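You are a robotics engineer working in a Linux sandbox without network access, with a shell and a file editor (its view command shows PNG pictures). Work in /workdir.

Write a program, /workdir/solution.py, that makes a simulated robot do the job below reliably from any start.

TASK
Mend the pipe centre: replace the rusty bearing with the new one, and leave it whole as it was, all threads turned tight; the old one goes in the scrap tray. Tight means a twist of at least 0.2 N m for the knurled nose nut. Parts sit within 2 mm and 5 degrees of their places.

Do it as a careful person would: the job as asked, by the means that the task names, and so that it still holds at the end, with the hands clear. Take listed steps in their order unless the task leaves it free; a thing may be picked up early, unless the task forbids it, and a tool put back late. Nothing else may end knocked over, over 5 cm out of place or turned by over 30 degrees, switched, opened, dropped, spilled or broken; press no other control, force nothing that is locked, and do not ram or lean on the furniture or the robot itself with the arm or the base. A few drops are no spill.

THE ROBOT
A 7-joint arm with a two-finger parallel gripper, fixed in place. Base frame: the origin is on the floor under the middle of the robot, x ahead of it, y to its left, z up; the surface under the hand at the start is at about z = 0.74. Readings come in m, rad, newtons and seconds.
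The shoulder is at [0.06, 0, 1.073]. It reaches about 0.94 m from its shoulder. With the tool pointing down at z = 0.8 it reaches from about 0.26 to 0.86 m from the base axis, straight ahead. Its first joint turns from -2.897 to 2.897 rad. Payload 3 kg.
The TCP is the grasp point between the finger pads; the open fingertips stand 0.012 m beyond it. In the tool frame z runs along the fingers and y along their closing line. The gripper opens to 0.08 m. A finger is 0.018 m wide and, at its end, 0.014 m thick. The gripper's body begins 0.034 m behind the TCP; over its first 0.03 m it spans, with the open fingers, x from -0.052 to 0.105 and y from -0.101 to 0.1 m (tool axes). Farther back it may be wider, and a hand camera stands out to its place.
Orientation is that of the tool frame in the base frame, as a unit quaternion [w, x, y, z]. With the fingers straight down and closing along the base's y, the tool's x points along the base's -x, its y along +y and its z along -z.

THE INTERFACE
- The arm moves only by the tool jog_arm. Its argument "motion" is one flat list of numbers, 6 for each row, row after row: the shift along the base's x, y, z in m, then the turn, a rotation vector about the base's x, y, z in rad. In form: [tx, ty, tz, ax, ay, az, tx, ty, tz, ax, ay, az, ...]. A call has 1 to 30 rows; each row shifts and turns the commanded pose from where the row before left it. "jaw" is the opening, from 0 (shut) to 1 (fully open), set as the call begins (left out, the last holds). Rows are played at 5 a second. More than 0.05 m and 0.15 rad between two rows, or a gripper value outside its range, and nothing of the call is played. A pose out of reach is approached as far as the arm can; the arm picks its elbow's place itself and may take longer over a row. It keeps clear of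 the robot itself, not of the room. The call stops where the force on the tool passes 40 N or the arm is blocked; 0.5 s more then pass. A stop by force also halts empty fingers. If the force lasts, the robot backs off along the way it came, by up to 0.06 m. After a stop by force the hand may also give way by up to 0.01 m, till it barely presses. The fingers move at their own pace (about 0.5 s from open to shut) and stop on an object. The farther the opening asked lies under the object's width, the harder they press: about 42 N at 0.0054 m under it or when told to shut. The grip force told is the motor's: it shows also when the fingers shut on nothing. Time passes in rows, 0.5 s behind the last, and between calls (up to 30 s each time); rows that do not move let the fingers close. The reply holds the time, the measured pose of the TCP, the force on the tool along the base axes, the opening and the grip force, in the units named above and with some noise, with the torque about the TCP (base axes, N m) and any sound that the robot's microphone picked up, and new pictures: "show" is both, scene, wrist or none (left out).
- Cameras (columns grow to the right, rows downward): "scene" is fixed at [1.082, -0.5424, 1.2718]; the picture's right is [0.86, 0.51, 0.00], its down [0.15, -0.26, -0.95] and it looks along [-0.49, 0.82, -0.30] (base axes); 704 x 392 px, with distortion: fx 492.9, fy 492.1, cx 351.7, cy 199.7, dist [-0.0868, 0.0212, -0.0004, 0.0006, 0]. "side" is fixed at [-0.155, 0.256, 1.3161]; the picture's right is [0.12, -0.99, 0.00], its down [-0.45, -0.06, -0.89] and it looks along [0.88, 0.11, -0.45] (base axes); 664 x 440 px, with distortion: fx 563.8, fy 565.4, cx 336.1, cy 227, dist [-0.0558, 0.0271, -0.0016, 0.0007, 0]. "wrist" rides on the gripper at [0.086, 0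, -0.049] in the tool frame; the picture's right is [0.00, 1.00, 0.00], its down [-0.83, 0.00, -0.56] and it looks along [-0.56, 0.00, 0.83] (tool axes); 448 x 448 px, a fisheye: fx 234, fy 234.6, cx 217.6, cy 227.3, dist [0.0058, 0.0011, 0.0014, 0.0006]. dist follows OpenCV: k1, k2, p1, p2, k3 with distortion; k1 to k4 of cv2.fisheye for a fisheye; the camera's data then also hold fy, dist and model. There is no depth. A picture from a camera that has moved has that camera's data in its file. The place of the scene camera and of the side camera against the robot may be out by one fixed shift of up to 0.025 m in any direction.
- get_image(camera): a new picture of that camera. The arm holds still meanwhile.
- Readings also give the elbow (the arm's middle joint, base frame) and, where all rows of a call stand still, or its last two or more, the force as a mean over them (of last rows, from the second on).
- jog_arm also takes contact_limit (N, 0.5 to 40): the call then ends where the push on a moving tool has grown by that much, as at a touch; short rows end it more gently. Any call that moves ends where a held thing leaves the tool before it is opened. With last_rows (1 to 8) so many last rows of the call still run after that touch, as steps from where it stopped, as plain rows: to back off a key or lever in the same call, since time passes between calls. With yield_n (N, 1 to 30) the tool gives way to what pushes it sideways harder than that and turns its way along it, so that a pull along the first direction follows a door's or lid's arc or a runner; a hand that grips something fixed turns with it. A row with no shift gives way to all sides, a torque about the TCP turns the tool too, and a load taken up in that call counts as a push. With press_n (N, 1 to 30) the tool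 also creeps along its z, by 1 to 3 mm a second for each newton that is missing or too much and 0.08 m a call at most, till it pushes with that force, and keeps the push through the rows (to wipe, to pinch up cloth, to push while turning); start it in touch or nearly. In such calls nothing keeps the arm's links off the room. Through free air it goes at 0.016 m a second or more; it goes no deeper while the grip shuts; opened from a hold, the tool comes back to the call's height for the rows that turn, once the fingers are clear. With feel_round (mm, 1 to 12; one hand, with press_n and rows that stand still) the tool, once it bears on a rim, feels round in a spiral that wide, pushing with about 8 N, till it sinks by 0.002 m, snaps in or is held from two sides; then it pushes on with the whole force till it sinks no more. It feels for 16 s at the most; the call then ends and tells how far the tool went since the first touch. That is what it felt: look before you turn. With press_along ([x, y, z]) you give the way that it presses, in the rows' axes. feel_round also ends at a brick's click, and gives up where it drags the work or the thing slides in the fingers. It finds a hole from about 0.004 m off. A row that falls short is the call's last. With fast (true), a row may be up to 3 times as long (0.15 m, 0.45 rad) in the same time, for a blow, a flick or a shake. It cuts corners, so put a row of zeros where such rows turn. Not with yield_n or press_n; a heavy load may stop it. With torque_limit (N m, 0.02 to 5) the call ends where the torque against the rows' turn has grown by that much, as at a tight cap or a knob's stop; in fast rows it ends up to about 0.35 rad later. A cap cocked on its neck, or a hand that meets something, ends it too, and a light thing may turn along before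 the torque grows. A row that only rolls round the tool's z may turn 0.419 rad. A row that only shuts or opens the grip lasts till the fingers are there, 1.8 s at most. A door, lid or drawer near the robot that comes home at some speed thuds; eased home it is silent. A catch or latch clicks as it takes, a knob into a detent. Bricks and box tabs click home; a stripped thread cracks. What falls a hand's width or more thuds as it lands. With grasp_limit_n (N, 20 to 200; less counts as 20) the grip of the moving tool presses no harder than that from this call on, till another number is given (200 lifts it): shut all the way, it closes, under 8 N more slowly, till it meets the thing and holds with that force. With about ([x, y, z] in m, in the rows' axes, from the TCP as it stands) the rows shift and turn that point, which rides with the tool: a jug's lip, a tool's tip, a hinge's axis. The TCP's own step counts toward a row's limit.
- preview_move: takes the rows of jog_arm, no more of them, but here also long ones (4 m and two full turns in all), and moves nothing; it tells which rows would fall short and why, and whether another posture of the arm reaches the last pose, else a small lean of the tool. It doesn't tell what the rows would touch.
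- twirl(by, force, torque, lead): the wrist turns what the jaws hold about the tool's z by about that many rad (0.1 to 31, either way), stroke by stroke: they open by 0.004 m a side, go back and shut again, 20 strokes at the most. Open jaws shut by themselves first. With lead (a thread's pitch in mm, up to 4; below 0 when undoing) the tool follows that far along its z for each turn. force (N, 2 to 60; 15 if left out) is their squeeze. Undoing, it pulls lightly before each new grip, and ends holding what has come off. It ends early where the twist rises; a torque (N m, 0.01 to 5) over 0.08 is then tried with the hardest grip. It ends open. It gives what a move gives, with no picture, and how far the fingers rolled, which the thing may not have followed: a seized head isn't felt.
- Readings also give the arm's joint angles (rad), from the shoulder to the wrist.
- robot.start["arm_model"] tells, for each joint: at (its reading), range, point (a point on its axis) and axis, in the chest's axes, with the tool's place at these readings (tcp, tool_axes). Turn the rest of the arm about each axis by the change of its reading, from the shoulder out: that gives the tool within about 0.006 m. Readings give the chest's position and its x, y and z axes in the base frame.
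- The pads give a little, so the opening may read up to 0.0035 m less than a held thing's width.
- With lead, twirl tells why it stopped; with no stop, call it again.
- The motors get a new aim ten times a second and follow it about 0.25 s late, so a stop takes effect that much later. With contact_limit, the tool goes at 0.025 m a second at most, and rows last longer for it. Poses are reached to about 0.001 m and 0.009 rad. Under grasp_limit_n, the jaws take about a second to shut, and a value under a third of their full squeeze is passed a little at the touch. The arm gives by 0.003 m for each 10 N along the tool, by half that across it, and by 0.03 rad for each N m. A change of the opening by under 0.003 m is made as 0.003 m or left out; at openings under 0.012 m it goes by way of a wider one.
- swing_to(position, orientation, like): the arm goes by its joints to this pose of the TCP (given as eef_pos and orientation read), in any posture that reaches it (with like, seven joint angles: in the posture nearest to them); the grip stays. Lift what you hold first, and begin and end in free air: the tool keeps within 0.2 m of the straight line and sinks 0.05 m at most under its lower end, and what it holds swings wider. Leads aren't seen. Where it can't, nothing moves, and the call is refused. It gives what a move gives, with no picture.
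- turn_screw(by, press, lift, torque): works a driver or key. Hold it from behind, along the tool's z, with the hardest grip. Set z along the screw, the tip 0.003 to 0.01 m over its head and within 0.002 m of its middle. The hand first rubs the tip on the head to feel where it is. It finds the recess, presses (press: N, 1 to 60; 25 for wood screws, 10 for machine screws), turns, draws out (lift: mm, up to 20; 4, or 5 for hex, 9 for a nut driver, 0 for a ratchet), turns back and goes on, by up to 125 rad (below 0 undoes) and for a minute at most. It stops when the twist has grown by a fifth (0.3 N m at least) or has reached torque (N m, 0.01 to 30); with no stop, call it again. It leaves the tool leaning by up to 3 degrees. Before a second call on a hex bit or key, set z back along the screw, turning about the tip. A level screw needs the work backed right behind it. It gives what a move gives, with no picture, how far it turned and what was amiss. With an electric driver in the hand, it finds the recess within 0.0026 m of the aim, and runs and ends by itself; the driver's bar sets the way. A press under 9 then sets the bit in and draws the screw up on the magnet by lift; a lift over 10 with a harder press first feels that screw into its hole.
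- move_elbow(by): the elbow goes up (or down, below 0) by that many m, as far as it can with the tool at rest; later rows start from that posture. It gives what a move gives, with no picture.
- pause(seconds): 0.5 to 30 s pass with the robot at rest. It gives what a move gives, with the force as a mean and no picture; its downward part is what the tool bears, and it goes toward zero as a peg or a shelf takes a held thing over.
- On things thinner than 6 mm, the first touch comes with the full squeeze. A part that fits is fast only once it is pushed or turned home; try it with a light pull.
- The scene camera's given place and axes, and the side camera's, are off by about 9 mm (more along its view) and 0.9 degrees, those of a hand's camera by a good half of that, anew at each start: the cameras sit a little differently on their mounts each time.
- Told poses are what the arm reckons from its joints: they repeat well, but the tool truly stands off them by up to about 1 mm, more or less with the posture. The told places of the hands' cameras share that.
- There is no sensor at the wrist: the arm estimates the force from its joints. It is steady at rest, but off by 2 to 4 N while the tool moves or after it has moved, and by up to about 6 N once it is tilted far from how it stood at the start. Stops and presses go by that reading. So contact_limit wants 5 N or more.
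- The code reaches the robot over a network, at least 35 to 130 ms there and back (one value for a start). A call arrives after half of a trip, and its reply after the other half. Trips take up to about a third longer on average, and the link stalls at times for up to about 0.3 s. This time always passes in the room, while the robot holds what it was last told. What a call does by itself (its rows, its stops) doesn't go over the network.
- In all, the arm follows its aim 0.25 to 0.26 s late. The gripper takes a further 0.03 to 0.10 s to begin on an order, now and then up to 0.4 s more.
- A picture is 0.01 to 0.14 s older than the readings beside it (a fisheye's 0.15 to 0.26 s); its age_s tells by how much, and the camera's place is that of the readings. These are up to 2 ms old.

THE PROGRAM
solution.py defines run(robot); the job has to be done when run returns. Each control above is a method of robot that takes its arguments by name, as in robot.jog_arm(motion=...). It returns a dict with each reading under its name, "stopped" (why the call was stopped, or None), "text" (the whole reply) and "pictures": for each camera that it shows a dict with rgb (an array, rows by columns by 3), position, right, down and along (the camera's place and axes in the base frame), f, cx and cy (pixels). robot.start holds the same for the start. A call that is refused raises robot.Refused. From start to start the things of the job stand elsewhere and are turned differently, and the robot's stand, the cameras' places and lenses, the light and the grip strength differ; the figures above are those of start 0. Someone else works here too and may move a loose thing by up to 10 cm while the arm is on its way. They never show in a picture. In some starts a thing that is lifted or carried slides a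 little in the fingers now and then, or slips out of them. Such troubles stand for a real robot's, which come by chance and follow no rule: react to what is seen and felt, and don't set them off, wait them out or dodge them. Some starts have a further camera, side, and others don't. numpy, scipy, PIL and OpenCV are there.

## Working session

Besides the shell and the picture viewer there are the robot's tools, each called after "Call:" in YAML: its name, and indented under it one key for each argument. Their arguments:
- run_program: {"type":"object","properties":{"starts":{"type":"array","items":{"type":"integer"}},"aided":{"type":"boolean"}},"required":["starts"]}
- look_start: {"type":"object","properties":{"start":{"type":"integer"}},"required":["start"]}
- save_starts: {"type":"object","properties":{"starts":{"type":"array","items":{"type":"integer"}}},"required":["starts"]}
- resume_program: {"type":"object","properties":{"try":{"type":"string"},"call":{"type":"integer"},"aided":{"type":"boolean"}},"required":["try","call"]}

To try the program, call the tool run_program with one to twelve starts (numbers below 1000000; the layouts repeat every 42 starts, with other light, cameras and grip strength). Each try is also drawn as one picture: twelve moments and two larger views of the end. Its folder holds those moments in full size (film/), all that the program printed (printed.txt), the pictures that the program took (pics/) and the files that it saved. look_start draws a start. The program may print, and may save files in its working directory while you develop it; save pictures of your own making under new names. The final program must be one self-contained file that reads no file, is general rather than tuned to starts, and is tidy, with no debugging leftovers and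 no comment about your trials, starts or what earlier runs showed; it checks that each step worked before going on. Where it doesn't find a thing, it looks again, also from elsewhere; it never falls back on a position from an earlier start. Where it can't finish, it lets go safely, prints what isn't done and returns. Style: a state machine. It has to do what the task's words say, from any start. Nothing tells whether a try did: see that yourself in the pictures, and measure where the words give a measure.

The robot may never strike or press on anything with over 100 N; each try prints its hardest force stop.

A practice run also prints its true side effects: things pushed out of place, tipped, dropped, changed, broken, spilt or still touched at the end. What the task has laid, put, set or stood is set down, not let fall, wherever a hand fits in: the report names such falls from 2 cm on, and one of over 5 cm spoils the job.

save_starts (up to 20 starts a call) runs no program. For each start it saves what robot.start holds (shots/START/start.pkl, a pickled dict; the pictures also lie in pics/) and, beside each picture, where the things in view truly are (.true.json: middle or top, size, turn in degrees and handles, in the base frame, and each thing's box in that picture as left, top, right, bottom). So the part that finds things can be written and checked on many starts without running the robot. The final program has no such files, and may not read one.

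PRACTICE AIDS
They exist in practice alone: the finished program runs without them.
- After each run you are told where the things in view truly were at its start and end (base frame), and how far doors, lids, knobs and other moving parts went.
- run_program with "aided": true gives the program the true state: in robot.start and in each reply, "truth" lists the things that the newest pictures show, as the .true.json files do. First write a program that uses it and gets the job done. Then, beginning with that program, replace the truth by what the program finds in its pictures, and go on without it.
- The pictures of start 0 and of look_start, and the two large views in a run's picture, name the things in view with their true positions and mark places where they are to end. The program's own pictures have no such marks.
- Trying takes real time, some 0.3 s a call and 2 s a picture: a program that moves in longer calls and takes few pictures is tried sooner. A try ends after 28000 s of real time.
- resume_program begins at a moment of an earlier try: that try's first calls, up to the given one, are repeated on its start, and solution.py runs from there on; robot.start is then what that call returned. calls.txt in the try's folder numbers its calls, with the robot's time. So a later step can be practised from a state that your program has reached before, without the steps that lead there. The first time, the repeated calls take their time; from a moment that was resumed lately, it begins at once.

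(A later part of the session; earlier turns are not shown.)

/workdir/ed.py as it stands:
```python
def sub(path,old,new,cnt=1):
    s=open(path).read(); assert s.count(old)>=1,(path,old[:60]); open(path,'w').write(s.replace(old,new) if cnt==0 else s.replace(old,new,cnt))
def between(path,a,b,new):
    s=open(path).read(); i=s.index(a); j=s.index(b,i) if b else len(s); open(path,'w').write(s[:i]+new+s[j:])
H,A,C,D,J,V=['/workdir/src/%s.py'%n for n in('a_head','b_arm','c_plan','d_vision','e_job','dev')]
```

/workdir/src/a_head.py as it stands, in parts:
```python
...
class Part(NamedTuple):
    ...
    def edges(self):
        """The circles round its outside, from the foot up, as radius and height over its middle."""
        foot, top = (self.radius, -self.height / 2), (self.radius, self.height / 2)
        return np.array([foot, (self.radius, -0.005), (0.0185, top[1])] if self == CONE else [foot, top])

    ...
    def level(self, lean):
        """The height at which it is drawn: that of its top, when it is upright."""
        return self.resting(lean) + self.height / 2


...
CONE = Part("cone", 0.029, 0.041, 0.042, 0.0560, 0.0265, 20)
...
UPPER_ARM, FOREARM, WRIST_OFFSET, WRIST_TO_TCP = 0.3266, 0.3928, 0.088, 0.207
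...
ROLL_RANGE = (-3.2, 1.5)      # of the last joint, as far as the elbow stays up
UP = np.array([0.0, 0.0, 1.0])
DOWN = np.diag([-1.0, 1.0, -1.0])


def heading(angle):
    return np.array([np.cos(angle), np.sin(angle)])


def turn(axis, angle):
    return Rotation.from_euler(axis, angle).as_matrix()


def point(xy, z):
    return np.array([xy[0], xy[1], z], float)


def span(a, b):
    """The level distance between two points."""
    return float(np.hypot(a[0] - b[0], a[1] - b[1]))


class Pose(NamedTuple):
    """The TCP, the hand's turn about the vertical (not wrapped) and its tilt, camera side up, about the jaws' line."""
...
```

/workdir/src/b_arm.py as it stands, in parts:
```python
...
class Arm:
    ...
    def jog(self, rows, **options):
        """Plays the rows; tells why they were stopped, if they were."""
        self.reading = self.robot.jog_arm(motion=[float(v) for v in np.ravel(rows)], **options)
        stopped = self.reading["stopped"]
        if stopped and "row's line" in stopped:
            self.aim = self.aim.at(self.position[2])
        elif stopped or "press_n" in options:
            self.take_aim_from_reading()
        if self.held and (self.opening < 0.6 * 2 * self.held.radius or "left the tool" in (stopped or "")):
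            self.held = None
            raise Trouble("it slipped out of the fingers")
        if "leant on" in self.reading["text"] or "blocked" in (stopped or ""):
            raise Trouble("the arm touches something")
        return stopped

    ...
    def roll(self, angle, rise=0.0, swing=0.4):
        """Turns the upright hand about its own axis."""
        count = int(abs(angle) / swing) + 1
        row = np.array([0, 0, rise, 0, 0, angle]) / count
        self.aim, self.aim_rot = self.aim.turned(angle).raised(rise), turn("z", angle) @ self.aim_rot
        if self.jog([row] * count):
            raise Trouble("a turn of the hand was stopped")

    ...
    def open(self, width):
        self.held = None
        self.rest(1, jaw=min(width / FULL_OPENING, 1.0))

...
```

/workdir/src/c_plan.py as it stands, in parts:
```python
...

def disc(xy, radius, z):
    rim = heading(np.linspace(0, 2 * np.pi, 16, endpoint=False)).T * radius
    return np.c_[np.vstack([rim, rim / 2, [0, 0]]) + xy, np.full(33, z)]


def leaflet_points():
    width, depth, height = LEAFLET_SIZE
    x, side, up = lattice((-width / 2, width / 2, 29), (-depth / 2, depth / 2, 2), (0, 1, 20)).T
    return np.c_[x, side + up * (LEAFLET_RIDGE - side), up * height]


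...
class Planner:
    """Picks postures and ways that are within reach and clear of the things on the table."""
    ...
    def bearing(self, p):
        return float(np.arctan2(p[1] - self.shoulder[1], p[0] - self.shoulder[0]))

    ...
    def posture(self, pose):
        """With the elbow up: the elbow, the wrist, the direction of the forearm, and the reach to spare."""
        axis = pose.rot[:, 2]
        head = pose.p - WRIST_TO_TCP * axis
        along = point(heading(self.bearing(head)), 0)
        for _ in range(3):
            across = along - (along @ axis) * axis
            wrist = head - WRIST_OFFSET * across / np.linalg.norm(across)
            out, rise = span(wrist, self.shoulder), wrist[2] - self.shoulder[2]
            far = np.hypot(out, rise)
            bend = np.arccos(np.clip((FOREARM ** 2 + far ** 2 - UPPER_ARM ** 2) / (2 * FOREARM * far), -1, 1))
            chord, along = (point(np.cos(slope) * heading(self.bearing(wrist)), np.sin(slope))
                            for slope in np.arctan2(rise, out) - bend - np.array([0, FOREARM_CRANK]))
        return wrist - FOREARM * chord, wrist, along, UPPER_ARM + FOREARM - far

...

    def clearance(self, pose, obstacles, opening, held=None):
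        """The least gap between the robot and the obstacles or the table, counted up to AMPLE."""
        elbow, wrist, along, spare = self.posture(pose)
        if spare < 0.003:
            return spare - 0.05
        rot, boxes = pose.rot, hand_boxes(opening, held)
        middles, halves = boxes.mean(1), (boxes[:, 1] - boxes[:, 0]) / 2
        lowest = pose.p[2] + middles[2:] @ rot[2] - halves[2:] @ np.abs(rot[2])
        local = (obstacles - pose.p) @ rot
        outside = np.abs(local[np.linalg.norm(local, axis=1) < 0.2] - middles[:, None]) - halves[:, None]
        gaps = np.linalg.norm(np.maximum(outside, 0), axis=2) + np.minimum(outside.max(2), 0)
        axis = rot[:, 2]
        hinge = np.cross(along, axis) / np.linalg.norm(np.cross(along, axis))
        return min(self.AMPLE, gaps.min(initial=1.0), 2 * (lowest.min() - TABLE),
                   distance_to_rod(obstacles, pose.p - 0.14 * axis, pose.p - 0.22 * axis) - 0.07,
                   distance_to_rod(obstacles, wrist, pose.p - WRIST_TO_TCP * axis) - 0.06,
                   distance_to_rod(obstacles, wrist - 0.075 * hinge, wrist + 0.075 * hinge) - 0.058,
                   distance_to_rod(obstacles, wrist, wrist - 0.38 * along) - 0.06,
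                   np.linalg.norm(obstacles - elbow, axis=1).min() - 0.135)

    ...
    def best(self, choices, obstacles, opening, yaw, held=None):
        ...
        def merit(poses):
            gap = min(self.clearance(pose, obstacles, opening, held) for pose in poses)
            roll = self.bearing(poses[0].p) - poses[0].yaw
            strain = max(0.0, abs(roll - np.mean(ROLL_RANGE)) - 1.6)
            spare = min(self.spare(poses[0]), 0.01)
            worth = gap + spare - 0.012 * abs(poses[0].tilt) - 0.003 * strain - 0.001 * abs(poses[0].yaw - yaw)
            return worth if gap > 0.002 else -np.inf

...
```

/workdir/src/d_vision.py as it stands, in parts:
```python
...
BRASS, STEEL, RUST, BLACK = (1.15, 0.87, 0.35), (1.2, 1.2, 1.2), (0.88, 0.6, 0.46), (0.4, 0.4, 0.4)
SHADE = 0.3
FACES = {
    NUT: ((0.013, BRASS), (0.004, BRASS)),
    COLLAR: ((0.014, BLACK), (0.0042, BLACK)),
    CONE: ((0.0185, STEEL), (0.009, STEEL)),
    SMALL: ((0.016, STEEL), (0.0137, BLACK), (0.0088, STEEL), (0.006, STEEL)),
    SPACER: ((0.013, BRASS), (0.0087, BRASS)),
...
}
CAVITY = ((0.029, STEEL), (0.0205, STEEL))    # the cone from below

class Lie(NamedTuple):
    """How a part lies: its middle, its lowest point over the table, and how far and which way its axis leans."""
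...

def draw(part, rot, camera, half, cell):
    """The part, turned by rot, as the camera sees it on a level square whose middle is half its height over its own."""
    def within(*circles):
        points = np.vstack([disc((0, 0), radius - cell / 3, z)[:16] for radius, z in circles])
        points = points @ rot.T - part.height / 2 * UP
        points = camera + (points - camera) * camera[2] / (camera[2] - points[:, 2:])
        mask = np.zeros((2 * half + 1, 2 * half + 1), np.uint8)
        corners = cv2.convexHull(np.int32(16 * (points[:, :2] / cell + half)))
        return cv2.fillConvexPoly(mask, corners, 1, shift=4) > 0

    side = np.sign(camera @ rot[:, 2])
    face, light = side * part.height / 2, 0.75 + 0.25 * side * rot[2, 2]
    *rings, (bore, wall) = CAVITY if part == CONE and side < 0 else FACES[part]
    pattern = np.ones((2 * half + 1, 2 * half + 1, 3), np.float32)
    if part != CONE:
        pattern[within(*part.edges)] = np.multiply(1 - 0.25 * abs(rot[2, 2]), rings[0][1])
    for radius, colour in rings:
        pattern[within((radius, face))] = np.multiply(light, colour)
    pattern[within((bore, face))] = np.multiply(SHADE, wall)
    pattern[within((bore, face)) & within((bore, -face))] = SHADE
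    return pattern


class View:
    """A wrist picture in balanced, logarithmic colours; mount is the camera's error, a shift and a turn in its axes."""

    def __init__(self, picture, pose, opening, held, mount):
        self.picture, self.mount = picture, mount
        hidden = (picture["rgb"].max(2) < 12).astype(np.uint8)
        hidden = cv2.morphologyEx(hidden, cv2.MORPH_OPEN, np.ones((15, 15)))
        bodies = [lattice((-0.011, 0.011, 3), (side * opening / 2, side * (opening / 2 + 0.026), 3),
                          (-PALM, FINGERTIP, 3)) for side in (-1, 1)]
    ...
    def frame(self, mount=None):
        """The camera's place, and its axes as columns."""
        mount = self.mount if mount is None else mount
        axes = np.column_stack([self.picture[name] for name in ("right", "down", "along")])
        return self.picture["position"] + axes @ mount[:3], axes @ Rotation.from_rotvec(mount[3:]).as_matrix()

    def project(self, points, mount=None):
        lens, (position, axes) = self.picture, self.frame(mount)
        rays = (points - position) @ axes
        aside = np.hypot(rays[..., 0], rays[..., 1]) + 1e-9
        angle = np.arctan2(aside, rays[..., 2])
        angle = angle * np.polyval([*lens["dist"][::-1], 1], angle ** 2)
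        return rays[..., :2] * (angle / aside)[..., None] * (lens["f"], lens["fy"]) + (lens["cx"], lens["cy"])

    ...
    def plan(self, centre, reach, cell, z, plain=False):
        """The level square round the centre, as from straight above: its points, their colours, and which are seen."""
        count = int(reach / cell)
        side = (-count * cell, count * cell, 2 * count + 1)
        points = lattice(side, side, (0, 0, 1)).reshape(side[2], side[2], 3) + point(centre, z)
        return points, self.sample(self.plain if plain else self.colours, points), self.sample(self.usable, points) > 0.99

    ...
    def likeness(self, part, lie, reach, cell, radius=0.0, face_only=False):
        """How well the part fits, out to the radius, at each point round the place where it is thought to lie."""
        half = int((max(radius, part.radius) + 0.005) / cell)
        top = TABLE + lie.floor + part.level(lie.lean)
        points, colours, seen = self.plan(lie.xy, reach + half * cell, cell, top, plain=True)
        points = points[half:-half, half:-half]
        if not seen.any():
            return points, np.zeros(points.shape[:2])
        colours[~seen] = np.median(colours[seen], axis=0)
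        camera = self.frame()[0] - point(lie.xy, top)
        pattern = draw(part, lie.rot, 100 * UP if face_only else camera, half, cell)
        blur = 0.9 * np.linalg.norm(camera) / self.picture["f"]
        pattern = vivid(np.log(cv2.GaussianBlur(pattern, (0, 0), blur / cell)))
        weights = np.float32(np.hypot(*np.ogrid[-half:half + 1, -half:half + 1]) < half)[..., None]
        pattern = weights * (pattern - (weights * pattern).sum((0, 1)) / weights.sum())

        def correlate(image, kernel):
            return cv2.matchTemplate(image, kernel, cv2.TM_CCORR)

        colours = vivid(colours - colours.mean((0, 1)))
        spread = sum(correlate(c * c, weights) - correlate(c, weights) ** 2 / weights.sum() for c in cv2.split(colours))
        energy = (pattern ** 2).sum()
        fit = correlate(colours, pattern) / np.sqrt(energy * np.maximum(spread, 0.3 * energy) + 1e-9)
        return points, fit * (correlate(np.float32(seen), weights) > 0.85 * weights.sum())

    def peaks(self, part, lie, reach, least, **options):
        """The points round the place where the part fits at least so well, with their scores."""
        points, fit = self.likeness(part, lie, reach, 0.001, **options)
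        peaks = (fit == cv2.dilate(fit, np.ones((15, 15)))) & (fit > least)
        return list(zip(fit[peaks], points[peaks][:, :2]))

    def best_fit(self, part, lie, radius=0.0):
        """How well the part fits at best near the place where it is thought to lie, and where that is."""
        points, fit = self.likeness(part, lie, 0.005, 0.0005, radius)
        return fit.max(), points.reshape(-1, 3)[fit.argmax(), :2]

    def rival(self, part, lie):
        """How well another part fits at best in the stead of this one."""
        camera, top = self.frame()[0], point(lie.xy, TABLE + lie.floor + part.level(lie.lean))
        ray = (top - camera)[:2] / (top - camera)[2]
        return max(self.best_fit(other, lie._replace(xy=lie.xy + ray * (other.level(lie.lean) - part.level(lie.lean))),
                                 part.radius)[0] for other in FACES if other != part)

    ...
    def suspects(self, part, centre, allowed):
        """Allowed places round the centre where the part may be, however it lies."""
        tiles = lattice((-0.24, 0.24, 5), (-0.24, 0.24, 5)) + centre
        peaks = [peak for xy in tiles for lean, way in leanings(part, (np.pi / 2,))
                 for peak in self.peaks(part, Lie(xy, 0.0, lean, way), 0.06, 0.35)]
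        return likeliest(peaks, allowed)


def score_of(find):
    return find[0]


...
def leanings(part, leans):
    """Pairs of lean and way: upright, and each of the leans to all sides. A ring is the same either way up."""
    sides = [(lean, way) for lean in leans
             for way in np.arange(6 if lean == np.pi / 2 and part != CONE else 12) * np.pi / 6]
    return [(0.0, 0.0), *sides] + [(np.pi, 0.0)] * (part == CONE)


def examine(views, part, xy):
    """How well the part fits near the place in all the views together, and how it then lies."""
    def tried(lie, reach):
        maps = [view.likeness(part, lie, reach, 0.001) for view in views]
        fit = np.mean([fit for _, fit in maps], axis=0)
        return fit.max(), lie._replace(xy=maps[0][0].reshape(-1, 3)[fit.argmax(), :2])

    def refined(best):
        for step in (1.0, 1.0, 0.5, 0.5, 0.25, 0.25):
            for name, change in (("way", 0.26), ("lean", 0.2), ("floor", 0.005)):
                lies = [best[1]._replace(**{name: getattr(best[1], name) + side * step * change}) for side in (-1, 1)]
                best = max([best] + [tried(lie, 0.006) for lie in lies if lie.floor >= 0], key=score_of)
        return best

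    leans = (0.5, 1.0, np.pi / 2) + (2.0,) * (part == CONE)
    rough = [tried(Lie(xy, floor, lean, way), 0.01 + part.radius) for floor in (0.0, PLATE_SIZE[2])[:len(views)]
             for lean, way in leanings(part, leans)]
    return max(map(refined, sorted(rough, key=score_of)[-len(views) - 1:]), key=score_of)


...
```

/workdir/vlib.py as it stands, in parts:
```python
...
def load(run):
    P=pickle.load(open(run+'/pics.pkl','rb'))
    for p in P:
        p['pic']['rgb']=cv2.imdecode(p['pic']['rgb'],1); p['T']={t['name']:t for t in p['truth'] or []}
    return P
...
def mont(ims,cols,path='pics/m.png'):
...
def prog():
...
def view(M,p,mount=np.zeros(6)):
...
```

View /workdir/pics/m.png

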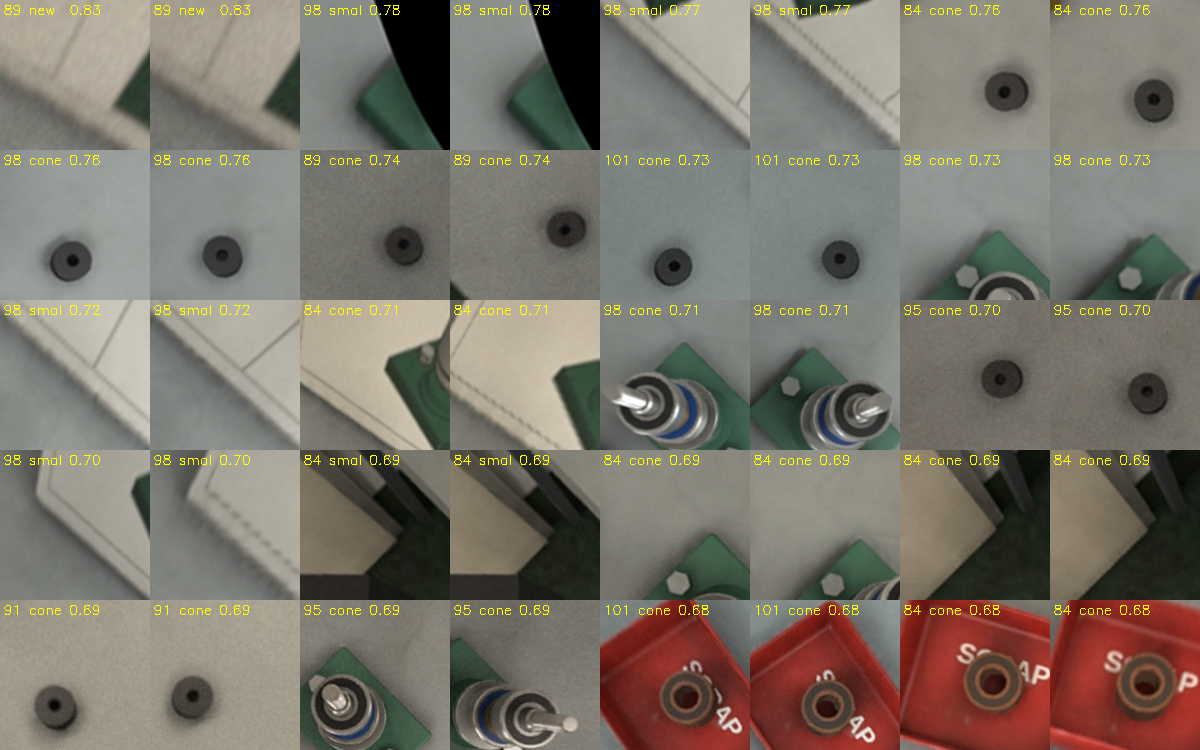

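```bash
cd /workdir && cat > p6.py <<'E'
from ed import *
sub(H,"(self.radius, -0.005), (0.0185","(self.radius, 0.0023), (0.0185")
between(D,"def draw(","class View",'''def draw(part, lie, camera, half, cell):
    """The part as the camera sees it, on a level square round the point over its middle at which it is drawn."""
    rot, pattern = lie.rot, np.ones((2 * half + 1, 2 * half + 1, 3), np.float32)

    def circle(radius, z):
        return disc((0, 0), radius - cell / 3, z)[:16] @ rot.T - part.height / 2 * UP

    def within(points):
        points = camera + (points - camera) * camera[2] / (camera[2] - points[:, 2:])
        corners = cv2.convexHull(np.int32(16 * (points[:, :2] / cell + half)))
        return cv2.fillConvexPoly(np.zeros(pattern.shape[:2], np.uint8), corners, 1, shift=4) > 0

    side = np.sign(camera @ rot[:, 2])
    face, upward = side * part.height / 2, side * rot[2, 2]
    *rings, (bore, wall) = MOUTH if part == CONE and side < 0 else FACES[part]
    edges = np.array([circle(*edge) for edge in part.edges])
    shadow = within(edges.reshape(-1, 3) * (1, 1, 0) - part.level(lie.lean) * UP)
    pattern -= K['ao'] * cv2.GaussianBlur(np.float32(shadow), (0, 0), K['aos'] * part.radius / cell)[..., None]
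    for lower, upper in zip(edges, edges[1:]):
        normals = np.cross(lower - np.roll(lower, 1, axis=0), upper - lower)
        normals /= np.linalg.norm(normals, axis=1, keepdims=True)
        for index in np.flatnonzero(normals @ camera > 0):
            light = K['l0'] + K['l1'] * normals[index, 2] + K['l2'] * max(normals[index] @ gleam(camera), 0) ** K['p'] * (wall == STEEL)
            pattern[within(np.vstack([lower[[index - 1, index]], upper[[index - 1, index]]]))] = np.multiply(light, rings[0][1])
    for radius, colour in rings:
        pattern[within(circle(radius, face))] = np.multiply(K['f0'] + (1 - K['f0']) * upward, colour)
    if part == CONE and side < 0:
        holes = ((bore, face, K['c1']), (0.016, face + 0.014, K['c2']), (0.009, K['cz'], K['c3']))
    else:
        holes = ((bore, face, np.multiply(SHADE + K['w'] * (1 - abs(upward)), wall)), (bore, -face, SHADE))
    inside = True
    for radius, z, colour in holes:
        inside = inside & within(circle(radius, z))
        pattern[inside] = colour
    return pattern


def gleam(camera):
    half = camera / np.linalg.norm(camera) + K['g'] * UP
    return half / np.linalg.norm(half)


K=dict(ao=.3,aos=.4,l0=.65,l1=.25,l2=.4,p=8,f0=.75,c1=.75,c2=.5,c3=.2,cz=.012,w=.3,g=1.0,margin=.005,hi=3.0,lo=.3)


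''')
sub(D,"CAVITY = ((0.029","MOUTH = ((0.029")
sub(D,"draw(part, lie.rot, 100","draw(part, lie, 100")
sub(D,"part.radius) + 0.005) / cell)","part.radius) + K['margin']) / cell)")
sub(D,"np.sqrt(energy * np.maximum(spread, 0.3 * energy) + 1e-9)","np.sqrt(np.maximum(np.maximum(energy * spread, K['lo'] * energy ** 2), spread ** 2 / K['hi']) + 1e-9)")
E
python3 p6.py; cat > tune1.py <<'E'
# true poses of all examined parts -> mean score by class, coordinate search over K
from vlib import *
import sys,time
M=prog(); K=M.K; parts={q.name:q for q in M.FACES}
D=[d for d in pickle.load(open('ident.pkl','rb')) if d['true']]
S=[]; seen=set()
for d in D:
    key=(d['run'],d['part'],*np.round(d['c'],2))
    if key in seen: continue
    seen.add(key); part=parts[d['part']]; V=[view(M,p,p['mount']) for p in d['pics']]
    lean=np.radians(d['tilt'] if part==M.CONE else min(d['tilt'],180-d['tilt']))
    ways=np.arange(48)*np.pi/24 if .1<lean<3 else [0]
    w=max(ways,key=lambda w:sum(v.likeness(part,M.Lie(d['c'][:2],0,lean,w),.005,.001)[1].max() for v in V))
    for v in V: S.append((part.name[:5]+str(int(np.degrees(lean)/30+.5)*30),v,part,M.Lie(d['c'][:2],0,lean,w)))
for run,part,ns,xy,lean,w in(('runs/018_start86',M.RUSTY,(214,218,222,225),(.571,.367),1.57,1.17),('runs/018_start90',M.NUT,(540,543),(-.068,.752),1.57,1.08),('runs/017_start70',M.SMALL,(405,408,411),(.364,.606),.44,3.8)):
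    S+=[(part.name[:5]+str(int(np.degrees(lean)/30+.5)*30),view(M,p,p['mount']),part,M.Lie(np.array(xy),0,lean,w)) for p in load(run) if p['n'] in ns]
for i,(run,p,name,xy,fl) in enumerate(pickle.load(open('flat.pkl','rb'))):
    if i%4==0:
        v=view(M,p,p['mount'])
        if v.best_fit(parts[name],M.Lie(xy,fl))[0]>.3: S.append((name[:5]+'0',v,parts[name],M.Lie(xy,fl)))
def ev():
    R={}
    for k,v,part,lie in S: R.setdefault(k,[]).append(v.likeness(part,lie,.004,.001)[1].max())
    return np.mean([np.mean(x) for x in R.values()]),R
def show(R): print('  '.join('%s %.2f/%.2f'%(k,min(x),np.mean(x)) for k,x in sorted(R.items())))
best,R=ev(); show(R)
steps=dict(ao=.1,aos=.15,l0=.1,l1=.1,l2=.2,p=4,f0=.1,c1=.1,c2=.1,c3=.07,cz=.004,w=.15,g=.5)
for it in range(3):
    for k,s in steps.items():
        for sg in(1,-1):
            K[k]+=sg*s; m,R2=ev() if K[k]>=0 else (0,0)
            if m>best+.0005: best,R=m,R2; break
            K[k]-=sg*s
    print(best,{k:round(v,3) for k,v in K.items()})
show(R)
ims=[]
for k,v,part,lie in S:
    if k[:4] in('smal','new ','cone') and lie.lean>.1:
        top=.74+part.level(lie.lean); _,c,_=v.plan(lie.xy,.04,.0007,top,plain=True); g=np.exp(np.median(c))
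        ims+=[np.uint8(np.clip(np.exp(c)/g*130,0,255)),np.uint8(np.clip(130*M.draw(part,lie,v.frame()[0]-M.point(lie.xy,top),57,.0007),0,255))]
mont(ims,10)
E
time python3 tune1.py
```

```text
colla0 0.87/0.93  cone0 0.76/0.85  cone120 0.70/0.70  cone180 0.61/0.81  new b0 0.89/0.91  new b90 0.69/0.77  nose 0 0.75/0.85  nose 90 0.85/0.86  rusty0 0.86/0.87  rusty90 0.78/0.82  small0 0.73/0.87  small30 0.83/0.85  small90 0.59/0.77  space0 0.86/0.89
0.85469943 {'ao': 0.4, 'aos': 0.55, 'l0': 0.75, 'l1': 0.25, 'l2': 0.6, 'p': 8, 'f0': 0.75, 'c1': 0.65, 'c2': 0.6, 'c3': 0.2, 'cz': 0.012, 'w': 0.3, 'g': 0.5, 'margin': 0.005, 'hi': 3.0, 'lo': 0.3}
0.85469943 {'ao': 0.4, 'aos': 0.55, 'l0': 0.75, 'l1': 0.25, 'l2': 0.6, 'p': 8, 'f0': 0.75, 'c1': 0.65, 'c2': 0.6, 'c3': 0.2, 'cz': 0.012, 'w': 0.3, 'g': 0.5, 'margin': 0.005, 'hi': 3.0, 'lo': 0.3}
0.85469943 {'ao': 0.4, 'aos': 0.55, 'l0': 0.75, 'l1': 0.25, 'l2': 0.6, 'p': 8, 'f0': 0.75, 'c1': 0.65, 'c2': 0.6, 'c3': 0.2, 'cz': 0.012, 'w': 0.3, 'g': 0.5, 'margin': 0.005, 'hi': 3.0, 'lo': 0.3}
colla0 0.87/0.94  cone0 0.74/0.84  cone120 0.76/0.78  cone180 0.65/0.83  new b0 0.89/0.91  new b90 0.73/0.79  nose 0 0.75/0.86  nose 90 0.86/0.88  rusty0 0.84/0.85  rusty90 0.79/0.84  small0 0.72/0.87  small30 0.84/0.86  small90 0.68/0.82  space0 0.86/0.89
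real	0m44.552s
user	0m43.861s
sys	0m0.772s
```

View /workdir/pics/m.png

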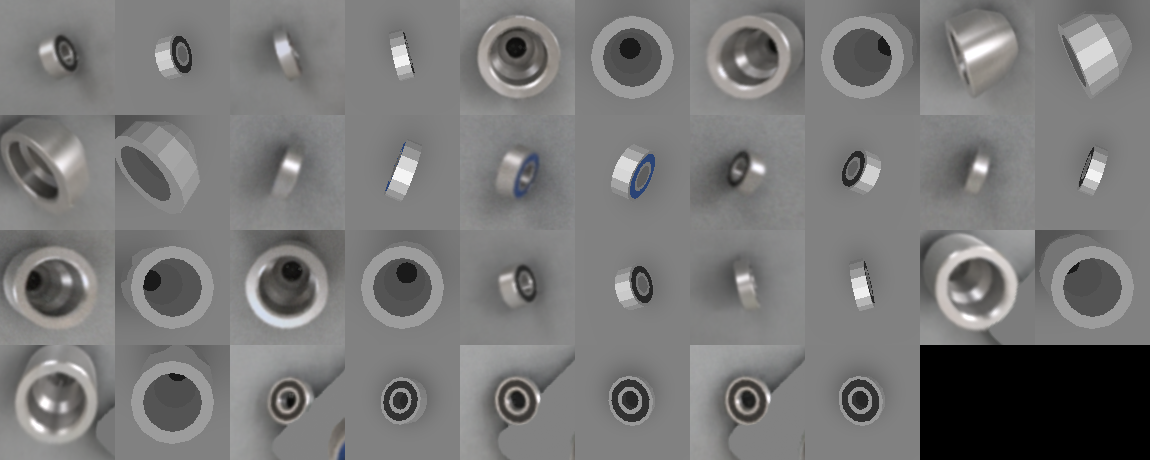

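```bash
cd /workdir && cat > p7.py <<'E'
from ed import *
between(D,"def draw(","class View",'''def draw(part, lie, camera, half, cell):
    """The part as the camera sees it, on a level square round the point over its middle at which it is drawn."""
    rot, pattern = lie.rot, np.ones((2 * half + 1, 2 * half + 1, 3), np.float32)

    def circle(radius, z):
        return (RIM * (radius - cell / 3) + z * UP) @ rot.T - part.height / 2 * UP

    def within(points):
        points = camera + (points - camera) * camera[2] / (camera[2] - points[:, 2:])
        corners = cv2.convexHull(np.int32(16 * (points[:, :2] / cell + half)))
        return cv2.fillConvexPoly(np.zeros(pattern.shape[:2], np.uint8), corners, 1, shift=4) > 0

    side = np.sign(camera @ rot[:, 2])
    face, upward, mouth = side * part.height / 2, side * rot[2, 2], part == CONE and side < 0
    *rings, (bore, metal) = MOUTH if mouth else FACES[part]
    edges = np.array([circle(*edge) for edge in part.edges])
    shadow = within(edges.reshape(-1, 3) * (1, 1, 0) - part.level(lie.lean) * UP)
    pattern -= 0.4 * cv2.GaussianBlur(np.float32(shadow), (0, 0), 0.55 * part.radius / cell)[..., None]
    for lower, upper in zip(edges, edges[1:]):
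        normals = unit(np.cross(lower - np.roll(lower, 1, axis=0), upper - lower))
        gleams = (normals @ unit(unit(camera) + UP / 2)) ** 8 * (metal == STEEL)
        for index in np.flatnonzero(normals @ camera > 0):
            facet = np.vstack([lower[[index - 1, index]], upper[[index - 1, index]]])
            pattern[within(facet)] = np.multiply(0.75 + 0.25 * normals[index, 2] + 0.6 * gleams[index], metal)
    for radius, colour in rings:
        pattern[within(circle(radius, face))] = np.multiply(0.75 + 0.25 * upward, colour)
    hole = within(circle(bore, face))
    pattern[hole] = np.multiply(0.52 if mouth else 0.6 - 0.3 * abs(upward), metal)
    pattern[hole & within(circle(0.009, 0.012) if mouth else circle(bore, -face))] = 0.2 if mouth else 0.3
    return pattern


K=dict(margin=.005,hi=3.0,lo=.3)


''')
sub(D,"SHADE = 0.3\n","")
sub(H,'''def turn(axis''','''def unit(vectors):
    return vectors / np.linalg.norm(vectors, axis=-1, keepdims=True)


def turn(axis''')
sub(H,"DOWN = np.diag([-1.0, 1.0, -1.0])\n","DOWN = np.diag([-1.0, 1.0, -1.0])\nRIM = Rotation.from_rotvec(np.outer(np.arange(16) * np.pi / 8, UP)).apply([1.0, 0.0, 0.0])    # a level unit circle\n")
between(C,"def disc(","def leaflet_points",'''def disc(xy, radius, z):
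    return np.vstack([RIM, RIM / 2, 0 * UP]) * radius + point(xy, z)


''')
sub(C,"hinge = np.cross(along, axis) / np.linalg.norm(np.cross(along, axis))","hinge = unit(np.cross(along, axis))")
sub(C,'''            across = along - (along @ axis) * axis
            wrist = head - WRIST_OFFSET * across / np.linalg.norm(across)
''','''            wrist = head - WRIST_OFFSET * unit(along - (along @ axis) * axis)
''')
sub(D,"leans = (0.5, 1.0, np.pi / 2) + (2.0,) * (part == CONE)","leans = (0.5, 1.0, np.pi / 2) + (2.1,) * (part == CONE)")
sub(D,"leanings(part, (np.pi / 2,))","leanings(part, (2.1 if part == CONE else np.pi / 2,))")
E
python3 p7.py; cat > tune2.py <<'E'
from vlib import *
import sys,time
cv2.setNumThreads(1)
M=prog(); K=M.K; parts={q.name:q for q in M.FACES}
K.update(eval(sys.argv[1]))
D=pickle.load(open('ident.pkl','rb')); seen=[]; T=[];F=[]; t0=time.time()
for d in sorted(D,key=lambda d:-d['score']):
    part=parts[d['part']]
    if any(r==(d['run'],d['part'],d['true']) and np.hypot(*(d['xy']-x))<.02 for r,x in seen) or not d['true'] and (d['score']<.5): continue
    if d['true'] and d['tilt']%180==0 and part!=M.CONE: continue
    seen.append(((d['run'],d['part'],d['true']),d['xy'])); p=d['pics'][0]
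    V=[view(M,p,p['mount']) for p in d['pics']]; s,l=M.examine(V,part,d['xy'])
    ok=all(M.span(l.xy,xy)>parts[n].radius+part.height/2 for n,xy in p['lying'].items() if n!=part.name) and M.span(l.xy,p['spindle'])>.025+part.height/2
    if d['true']: T.append('%s%d %.2f(e%.0f l%.0f f%.0f)'%(part.name[:3],d['tilt'],s,1000*M.span(l.xy,d['c']),np.degrees(l.lean),1000*l.floor))
    elif ok and s>np.mean([v.rival(part,l) for v in V])-.03: F.append((round(float(s),2),part.name[:3],d['run'][9:],p['n'],int(np.degrees(l.lean))))
print(sys.argv[1],'%.0fs'%(time.time()-t0),len(seen)); print(' true',*T); print(' false',*sorted(F)[::-1][:10])
E
export OMP_NUM_THREADS=1 OPENBLAS_NUM_THREADS=1; (timeout 560 python3 tune2.py "{}" > o1.txt &  timeout 560 python3 tune2.py "dict(margin=.008,hi=2.0)" > o2.txt; wait); cat o1.txt o2.txt
```

```text
{} 227s 96
 true con0 0.89(e1 l-0 f1) con180 0.88(e1 l180 f0) con0 0.86(e1 l3 f0) con0 0.84(e1 l0 f1) con0 0.82(e1 l-0 f0) con120 0.80(e4 l117 f4) sma90 0.87(e2 l93 f0) con180 0.82(e2 l180 f0) sma90 0.84(e1 l87 f0) sma90 0.84(e1 l86 f0) con180 0.73(e0 l180 f0) new90 0.79(e1 l90 f0) con180 0.87(e2 l180 f0) con120 0.79(e4 l117 f2)
 false (0.78, 'sma', '84', 391, 77) (0.76, 'sma', '84', 385, 110) (0.76, 'con', '84', 897, 98) (0.74, 'con', '98', 959, 107) (0.7, 'sma', '98', 386, 68) (0.69, 'sma', '84', 424, 72) (0.68, 'sma', '98', 703, 51) (0.67, 'sma', '98', 670, 51) (0.67, 'con', '84', 755, 111) (0.66, 'con', '84', 874, 78)
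dict(margin=.008,hi=2.0) 243s 96
 true con0 0.88(e1 l-0 f1) con180 0.88(e1 l180 f0) con0 0.85(e1 l3 f0) con0 0.83(e1 l0 f1) con0 0.81(e1 l-0 f0) con120 0.80(e3 l117 f2) sma90 0.87(e1 l86 f0) con180 0.81(e2 l180 f0) sma90 0.82(e1 l87 f0) sma90 0.82(e1 l86 f0) con180 0.71(e0 l180 f0) new90 0.76(e1 l90 f0) con180 0.86(e2 l180 f2) con120 0.79(e3 l117 f2)
 false (0.75, 'sma', '84', 391, 80) (0.74, 'sma', '84', 385, 57) (0.72, 'con', '98', 959, 101) (0.68, 'sma', '98', 703, 51) (0.67, 'sma', '98', 670, 54) (0.67, 'con', '84', 897, 90) (0.66, 'con', '84', 874, 78) (0.65, 'sma', '98', 386, 68) (0.65, 'new', '89', 560, 42) (0.65, 'con', '84', 755, 105)
```

```bash
cd /workdir && cat > e6.py <<'E'
from vlib import *
M=prog(); parts={q.name:q for q in M.FACES}; M.K.update(margin=.008,hi=2.)
ims=[]
for d in pickle.load(open('ident.pkl','rb')):
    if (d['run'][9:],d['pics'][0]['n']) in(('84',391),('84',385),('98',959),('84',897),('98',703),('98',386),('84',874)):
        part=parts[d['part']]; V=[view(M,p,p['mount']) for p in d['pics']]; s,lie=M.examine(V,part,d['xy'])
        print(d['run'],d['pics'][0]['n'],round(s,2),lie,[np.round(p['pos'],2) for p in d['pics']],[round(v.likeness(part,lie,.001,.001)[1].max(),2) for v in V])
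        for v,p in zip(V,d['pics']):
            top=.74+lie.floor+part.level(lie.lean); _,c,sn=v.plan(lie.xy,.04,.0007,top,plain=True); g=np.exp(np.median(c))
            im=p['pic']['rgb'].copy(); cv2.circle(im,tuple(int(x) for x in v.project(M.point(lie.xy,top))),25,(255,255,0),3)
            ims+=[cv2.resize(im,(150,150),interpolation=cv2.INTER_AREA),np.uint8(np.clip(np.exp(c)/g*130,0,255)),np.uint8(np.clip(130*M.draw(part,lie,v.frame()[0]-M.point(lie.xy,top),57,.0007),0,255))]
mont(ims,6)
E
python3 e6.py
```

```text
019_start84 385 0.74 Lie(xy=array([0.1726, 0.1138]), floor=0.001500000000000001, lean=1.0, way=np.float64(3.206592653589793)) [array([0.26, 0.2 , 0.89]), array([0.25, 0.2 , 0.88])] [np.float32(0.73), np.float32(0.75)]
019_start84 391 0.75 Lie(xy=array([0.1866, 0.2938]), floor=0.017750000000000002, lean=1.4, way=np.float64(4.1887902047863905)) [array([0.24, 0.21, 0.88]), array([0.24, 0.21, 0.88])] [np.float32(0.74), np.float32(0.73)]
019_start84 874 0.66 Lie(xy=array([0.3665, 0.6213]), floor=0.0, lean=1.3707963267948966, way=np.float64(4.1887902047863905)) [array([0.33, 0.61, 0.88]), array([0.33, 0.61, 0.88])] [np.float32(0.66), np.float32(0.67)]
019_start84 897 0.67 Lie(xy=array([-0.0322,  0.251 ]), floor=0.0, lean=1.5707963267948966, way=np.float64(2.3543951023931955)) [array([0.06, 0.28, 0.88]), array([0.06, 0.28, 0.88])] [np.float32(0.67), np.float32(0.68)]
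019_start98 386 0.65 Lie(xy=array([0.1244, 0.2721]), floor=0.019, lean=1.2, way=np.float64(2.357993877991494)) [array([0.15, 0.26, 0.88]), array([0.15, 0.26, 0.87])] [np.float32(0.66), np.float32(0.67)]
019_start98 703 0.68 Lie(xy=array([0.5966, 0.7598]), floor=0.0025, lean=0.9, way=np.float64(0.9171975511965976)) [array([0.51, 0.66, 0.87]), array([0.51, 0.67, 0.87])] [np.float32(0.68), np.float32(0.69)]
019_start98 959 0.72 Lie(xy=array([0.4812, 0.6478]), floor=0.0, lean=1.7707963267948965, way=np.float64(1.8343951023931953)) [array([0.46, 0.63, 0.88]), array([0.46, 0.63, 0.87])] [np.float32(0.68), np.float32(0.75)]
```

View /workdir/pics/m.png

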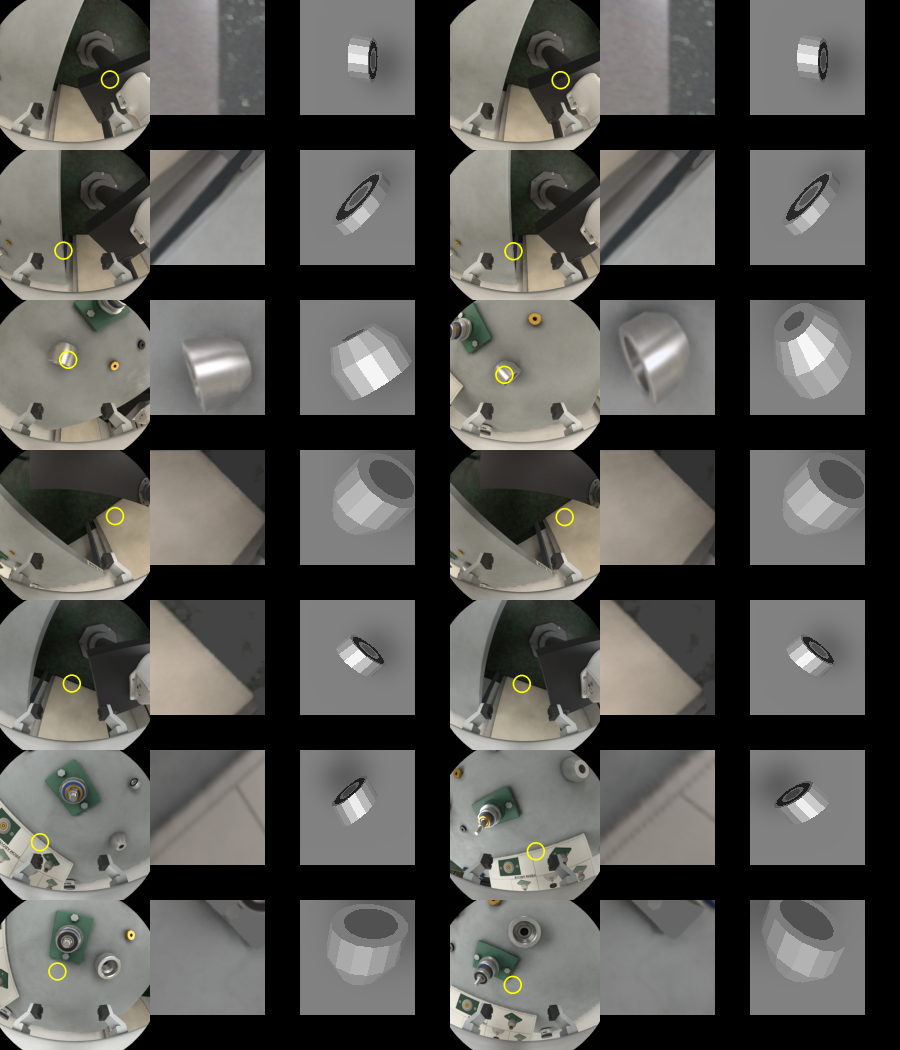

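```bash
cd /workdir && python3 - <<'E'
import pickle,glob,numpy as np
f=sorted(glob.glob('shots/*/start.pkl'))[0]; s=pickle.load(open(f,'rb')); m=s['arm_model']
for k,v in m.items(): print(k,np.round(np.array(v,float),3).tolist())
from vlib import *
M=prog(); pl=M.Planner(s)
for name,pose in (('fail',M.Pose(np.array([.4688,.4707,.8344]),3.997,.779)),('start',M.Pose(np.array(s['eef_pos']),0.,0.))):
    e,w,al,sp=pl.posture(pose); ax=pose.rot[:,2]
    print(name,'angle forearm->tool axis',np.arccos(al@ax),'bearing',pl.bearing(pose.p),al,ax,e,sp)
print(s['joint angles'],s['elbow'])
E
```

```text
at [0.084, -0.404, 0.01, 2.594, 0.005, 0.953, 0.091]
range [[-2.862, 2.862], [-1.728, 1.728], [-2.862, 2.862], [0.105, 3.037], [-2.862, 2.862], [-0.576, 3.124], [-3.648, 2.077]]
point [[0.06, 0.0, 0.0], [0.06, 0.0, 0.0], [-0.064, -0.01, 0.291], [0.012, -0.003, 0.323], [0.371, 0.03, 0.167], [0.371, 0.03, 0.167], [0.458, 0.038, 0.06]]
axis [[0.0, 0.0, 1.0], [-0.084, 0.996, 0.0], [-0.392, -0.033, 0.92], [-0.094, 0.996, -0.004], [0.811, 0.074, -0.58], [-0.091, 0.996, 0.0], [-0.001, 0.0, -1.0]]
slides [0.0, 0.0, 0.0, 0.0, 0.0, 0.0, 0.0]
tcp [0.458, 0.038, -0.04]
tool_axes [[-1.0, 0.0, 0.001], [0.0, 1.0, 0.0], [-0.001, 0.0, -1.0]]
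fail angle forearm->tool axis 0.11585606768488674 bearing 0.8558894733429852 [ 0.4037  0.4647 -0.7881] [ 0.4608  0.5303 -0.7116] [0.2169 0.1804 1.2953] 0.17796919790076304
start angle forearm->tool axis 0.9513301262773777 bearing 0.09539017806285521 [ 0.8105  0.0775 -0.5806] [ 0.  0. -1.] [ 0.0117 -0.0047  1.3958] 0.3653592211682373
[0.084, -0.403, 0.01, 2.594, 0.005, 0.953, 0.091] [0.012, -0.0032, 1.3961]
```

```bash
cd /workdir && grep -l 'out of reach' runs/01[5-9]*/log.txt; grep -h -B1 -A1 'passed its limit' runs/01[789]*/log.txt | grep 'passed its' | awk '{print $3,$5,$6,$9}' | cut -c1-150; cat > p8.py <<'E'
from ed import *
# --- joint 6
sub(C,'''        along = point(heading(self.bearing(head)), 0)
        for _ in range(3):
            wrist = head - WRIST_OFFSET * unit(along - (along @ axis) * axis)
''','''        along = outward = point(heading(self.bearing(head)), 0)
        for _ in range(3):
            across = unit(along - (along @ axis) * axis)
            wrist = head - WRIST_OFFSET * across * np.sign(across @ outward)
''')
sub(C,'''        if spare < 0.003:
            return spare - 0.05
        rot, boxes''','''        if spare < 0.003 or self.wrist_bend(pose) < LEAST_BEND:
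            return min(spare, 0.0) - 0.05
        rot, boxes''')
sub(C,'''    def clearance(''','''    def wrist_bend(self, pose):
        """The angle between forearm and hand; below zero, the hand is bent back."""
        _, wrist, along, _ = self.posture(pose)
        axis = pose.rot[:, 2]
        return np.arctan2(along @ unit(pose.p - WRIST_TO_TCP * axis - wrist), along @ axis)

    def clearance(''')
sub(C,"strain = max(0.0, abs(roll - np.mean(ROLL_RANGE)) - 1.6)","strain = max(0.0, abs(roll - np.mean(ROLL_RANGE)) - 1.6) + 4 * max(0.0, 0.4 - self.wrist_bend(poses[0]))")
sub(H,"UP = np.array","LEAST_BEND = -0.3             # of the wrist, well short of the joint's end\nUP = np.array")
sub(A,'''        if stopped and "row's line" in stopped:''','''        if "out of reach" in self.reading["text"]:
            stopped = "the pose is out of reach"
        if stopped and "row's line" in stopped:''')
# --- peakiness
sub(D,"K=dict(margin=.005,hi=3.0,lo=.3)\n\n\n","")
sub(D,"K['margin']","0.005")
sub(D,"np.sqrt(np.maximum(np.maximum(energy * spread, K['lo'] * energy ** 2), spread ** 2 / K['hi']) + 1e-9)","np.sqrt(np.maximum(energy, spread / 2.5) * np.maximum(spread, 0.3 * energy))")
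between(D,"    def peaks(","    def best_fit(",'''    def peaks(self, part, lie, reach, least, **options):
        """The points round the place where the part fits at least so well, with their scores."""
        points, fit = self.likeness(part, lie, reach + 0.012, 0.001, **options)
        peaks = (fit == cv2.dilate(fit, np.ones((15, 15)))) & (fit > least) & stands_out(fit)
        return list(zip(fit[peaks], points[peaks][:, :2]))

''')
sub(D,'''def score_of(''','''def stands_out(fit):
    """Where a map of fits, in millimetre cells, is well above what it is all round; along a mere edge it is not."""
    ring = np.uint8(np.abs(np.hypot(*np.ogrid[-12:13, -12:13]) - 11.5) < 0.7)
    return fit > cv2.dilate(fit, ring, borderValue=1.0) + 0.12


def score_of(''')
sub(D,'''        return fit.max(), lie._replace(xy=maps''','''        fit *= stands_out(fit)
        return fit.max(), lie._replace(xy=maps''')
sub(D,"maps = [view.likeness(part, lie, reach, 0.001) for","maps = [view.likeness(part, lie, reach + 0.012, 0.001) for")
E
python3 p8.py; sed -i 's/; K=M.K;/;/; s/^K.update.*//' tune2.py; OMP_NUM_THREADS=1 timeout 570 python3 tune2.py x
```

```text
runs/019_start101/log.txt
runs/019_start84/log.txt
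runs/019_start89/log.txt
runs/019_start95/log.txt
runs/019_start98/log.txt
seat.feel_top.lower[collar] p0.4876,0.4865,0.8447 e-0.5,-0.9,3.4 F0,0,0.0
seat.feel_top.lower[spacer] p0.4545,0.5229,0.8202 e1.7,-0.1,3.3 F-1,0,0.8
take_off.take_hold.grip.rest[rusty] p0.5872,0.5260,0.7950 e0.4,-1.2,0.7 F-2,-2,1.9
seat.feel_top.lower[collar] p0.5214,0.5944,0.8430 e-1.3,0.4,2.8 F1,-2,0.4
seat.feel_top.lower[spacer] p0.4883,0.5578,0.8198 e-0.5,-0.3,3.1 F1,0,0.1
fetch2.fetch.roll[small] p0.4892,0.3381,0.7525 e-0.1,-0.4,-1.1 F2,3,-0.6
seat.feel_top.lower[spacer] p0.5714,0.5024,0.8202 e-0.7,-0.2,3.4 F1,0,-0.2
x 290s 96
 true con0 0.89(e1 l-0 f1) con180 0.88(e1 l180 f0) con0 0.86(e1 l3 f0) con0 0.84(e1 l0 f1) con0 0.82(e1 l-0 f0) con120 0.80(e4 l117 f4) sma90 0.87(e2 l93 f0) con180 0.82(e2 l180 f0) sma90 0.84(e1 l87 f0) sma90 0.84(e1 l86 f0) con180 0.73(e0 l180 f0) new90 0.79(e1 l92 f0) con180 0.87(e2 l180 f0) con120 0.79(e4 l117 f2)
 false (0.65, 'con', '84', 874, 48) (0.65, 'con', '84', 774, 95) (0.62, 'con', '84', 818, 104) (0.61, 'new', '89', 444, 68) (0.58, 'new', '89', 497, 77) (0.58, 'con', '84', 936, 114) (0.58, 'con', '101', 489, 57) (0.57, 'con', '84', 693, 120) (0.56, 'sma', '84', 467, 80) (0.54, 'sma', '84', 373, 57)
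```

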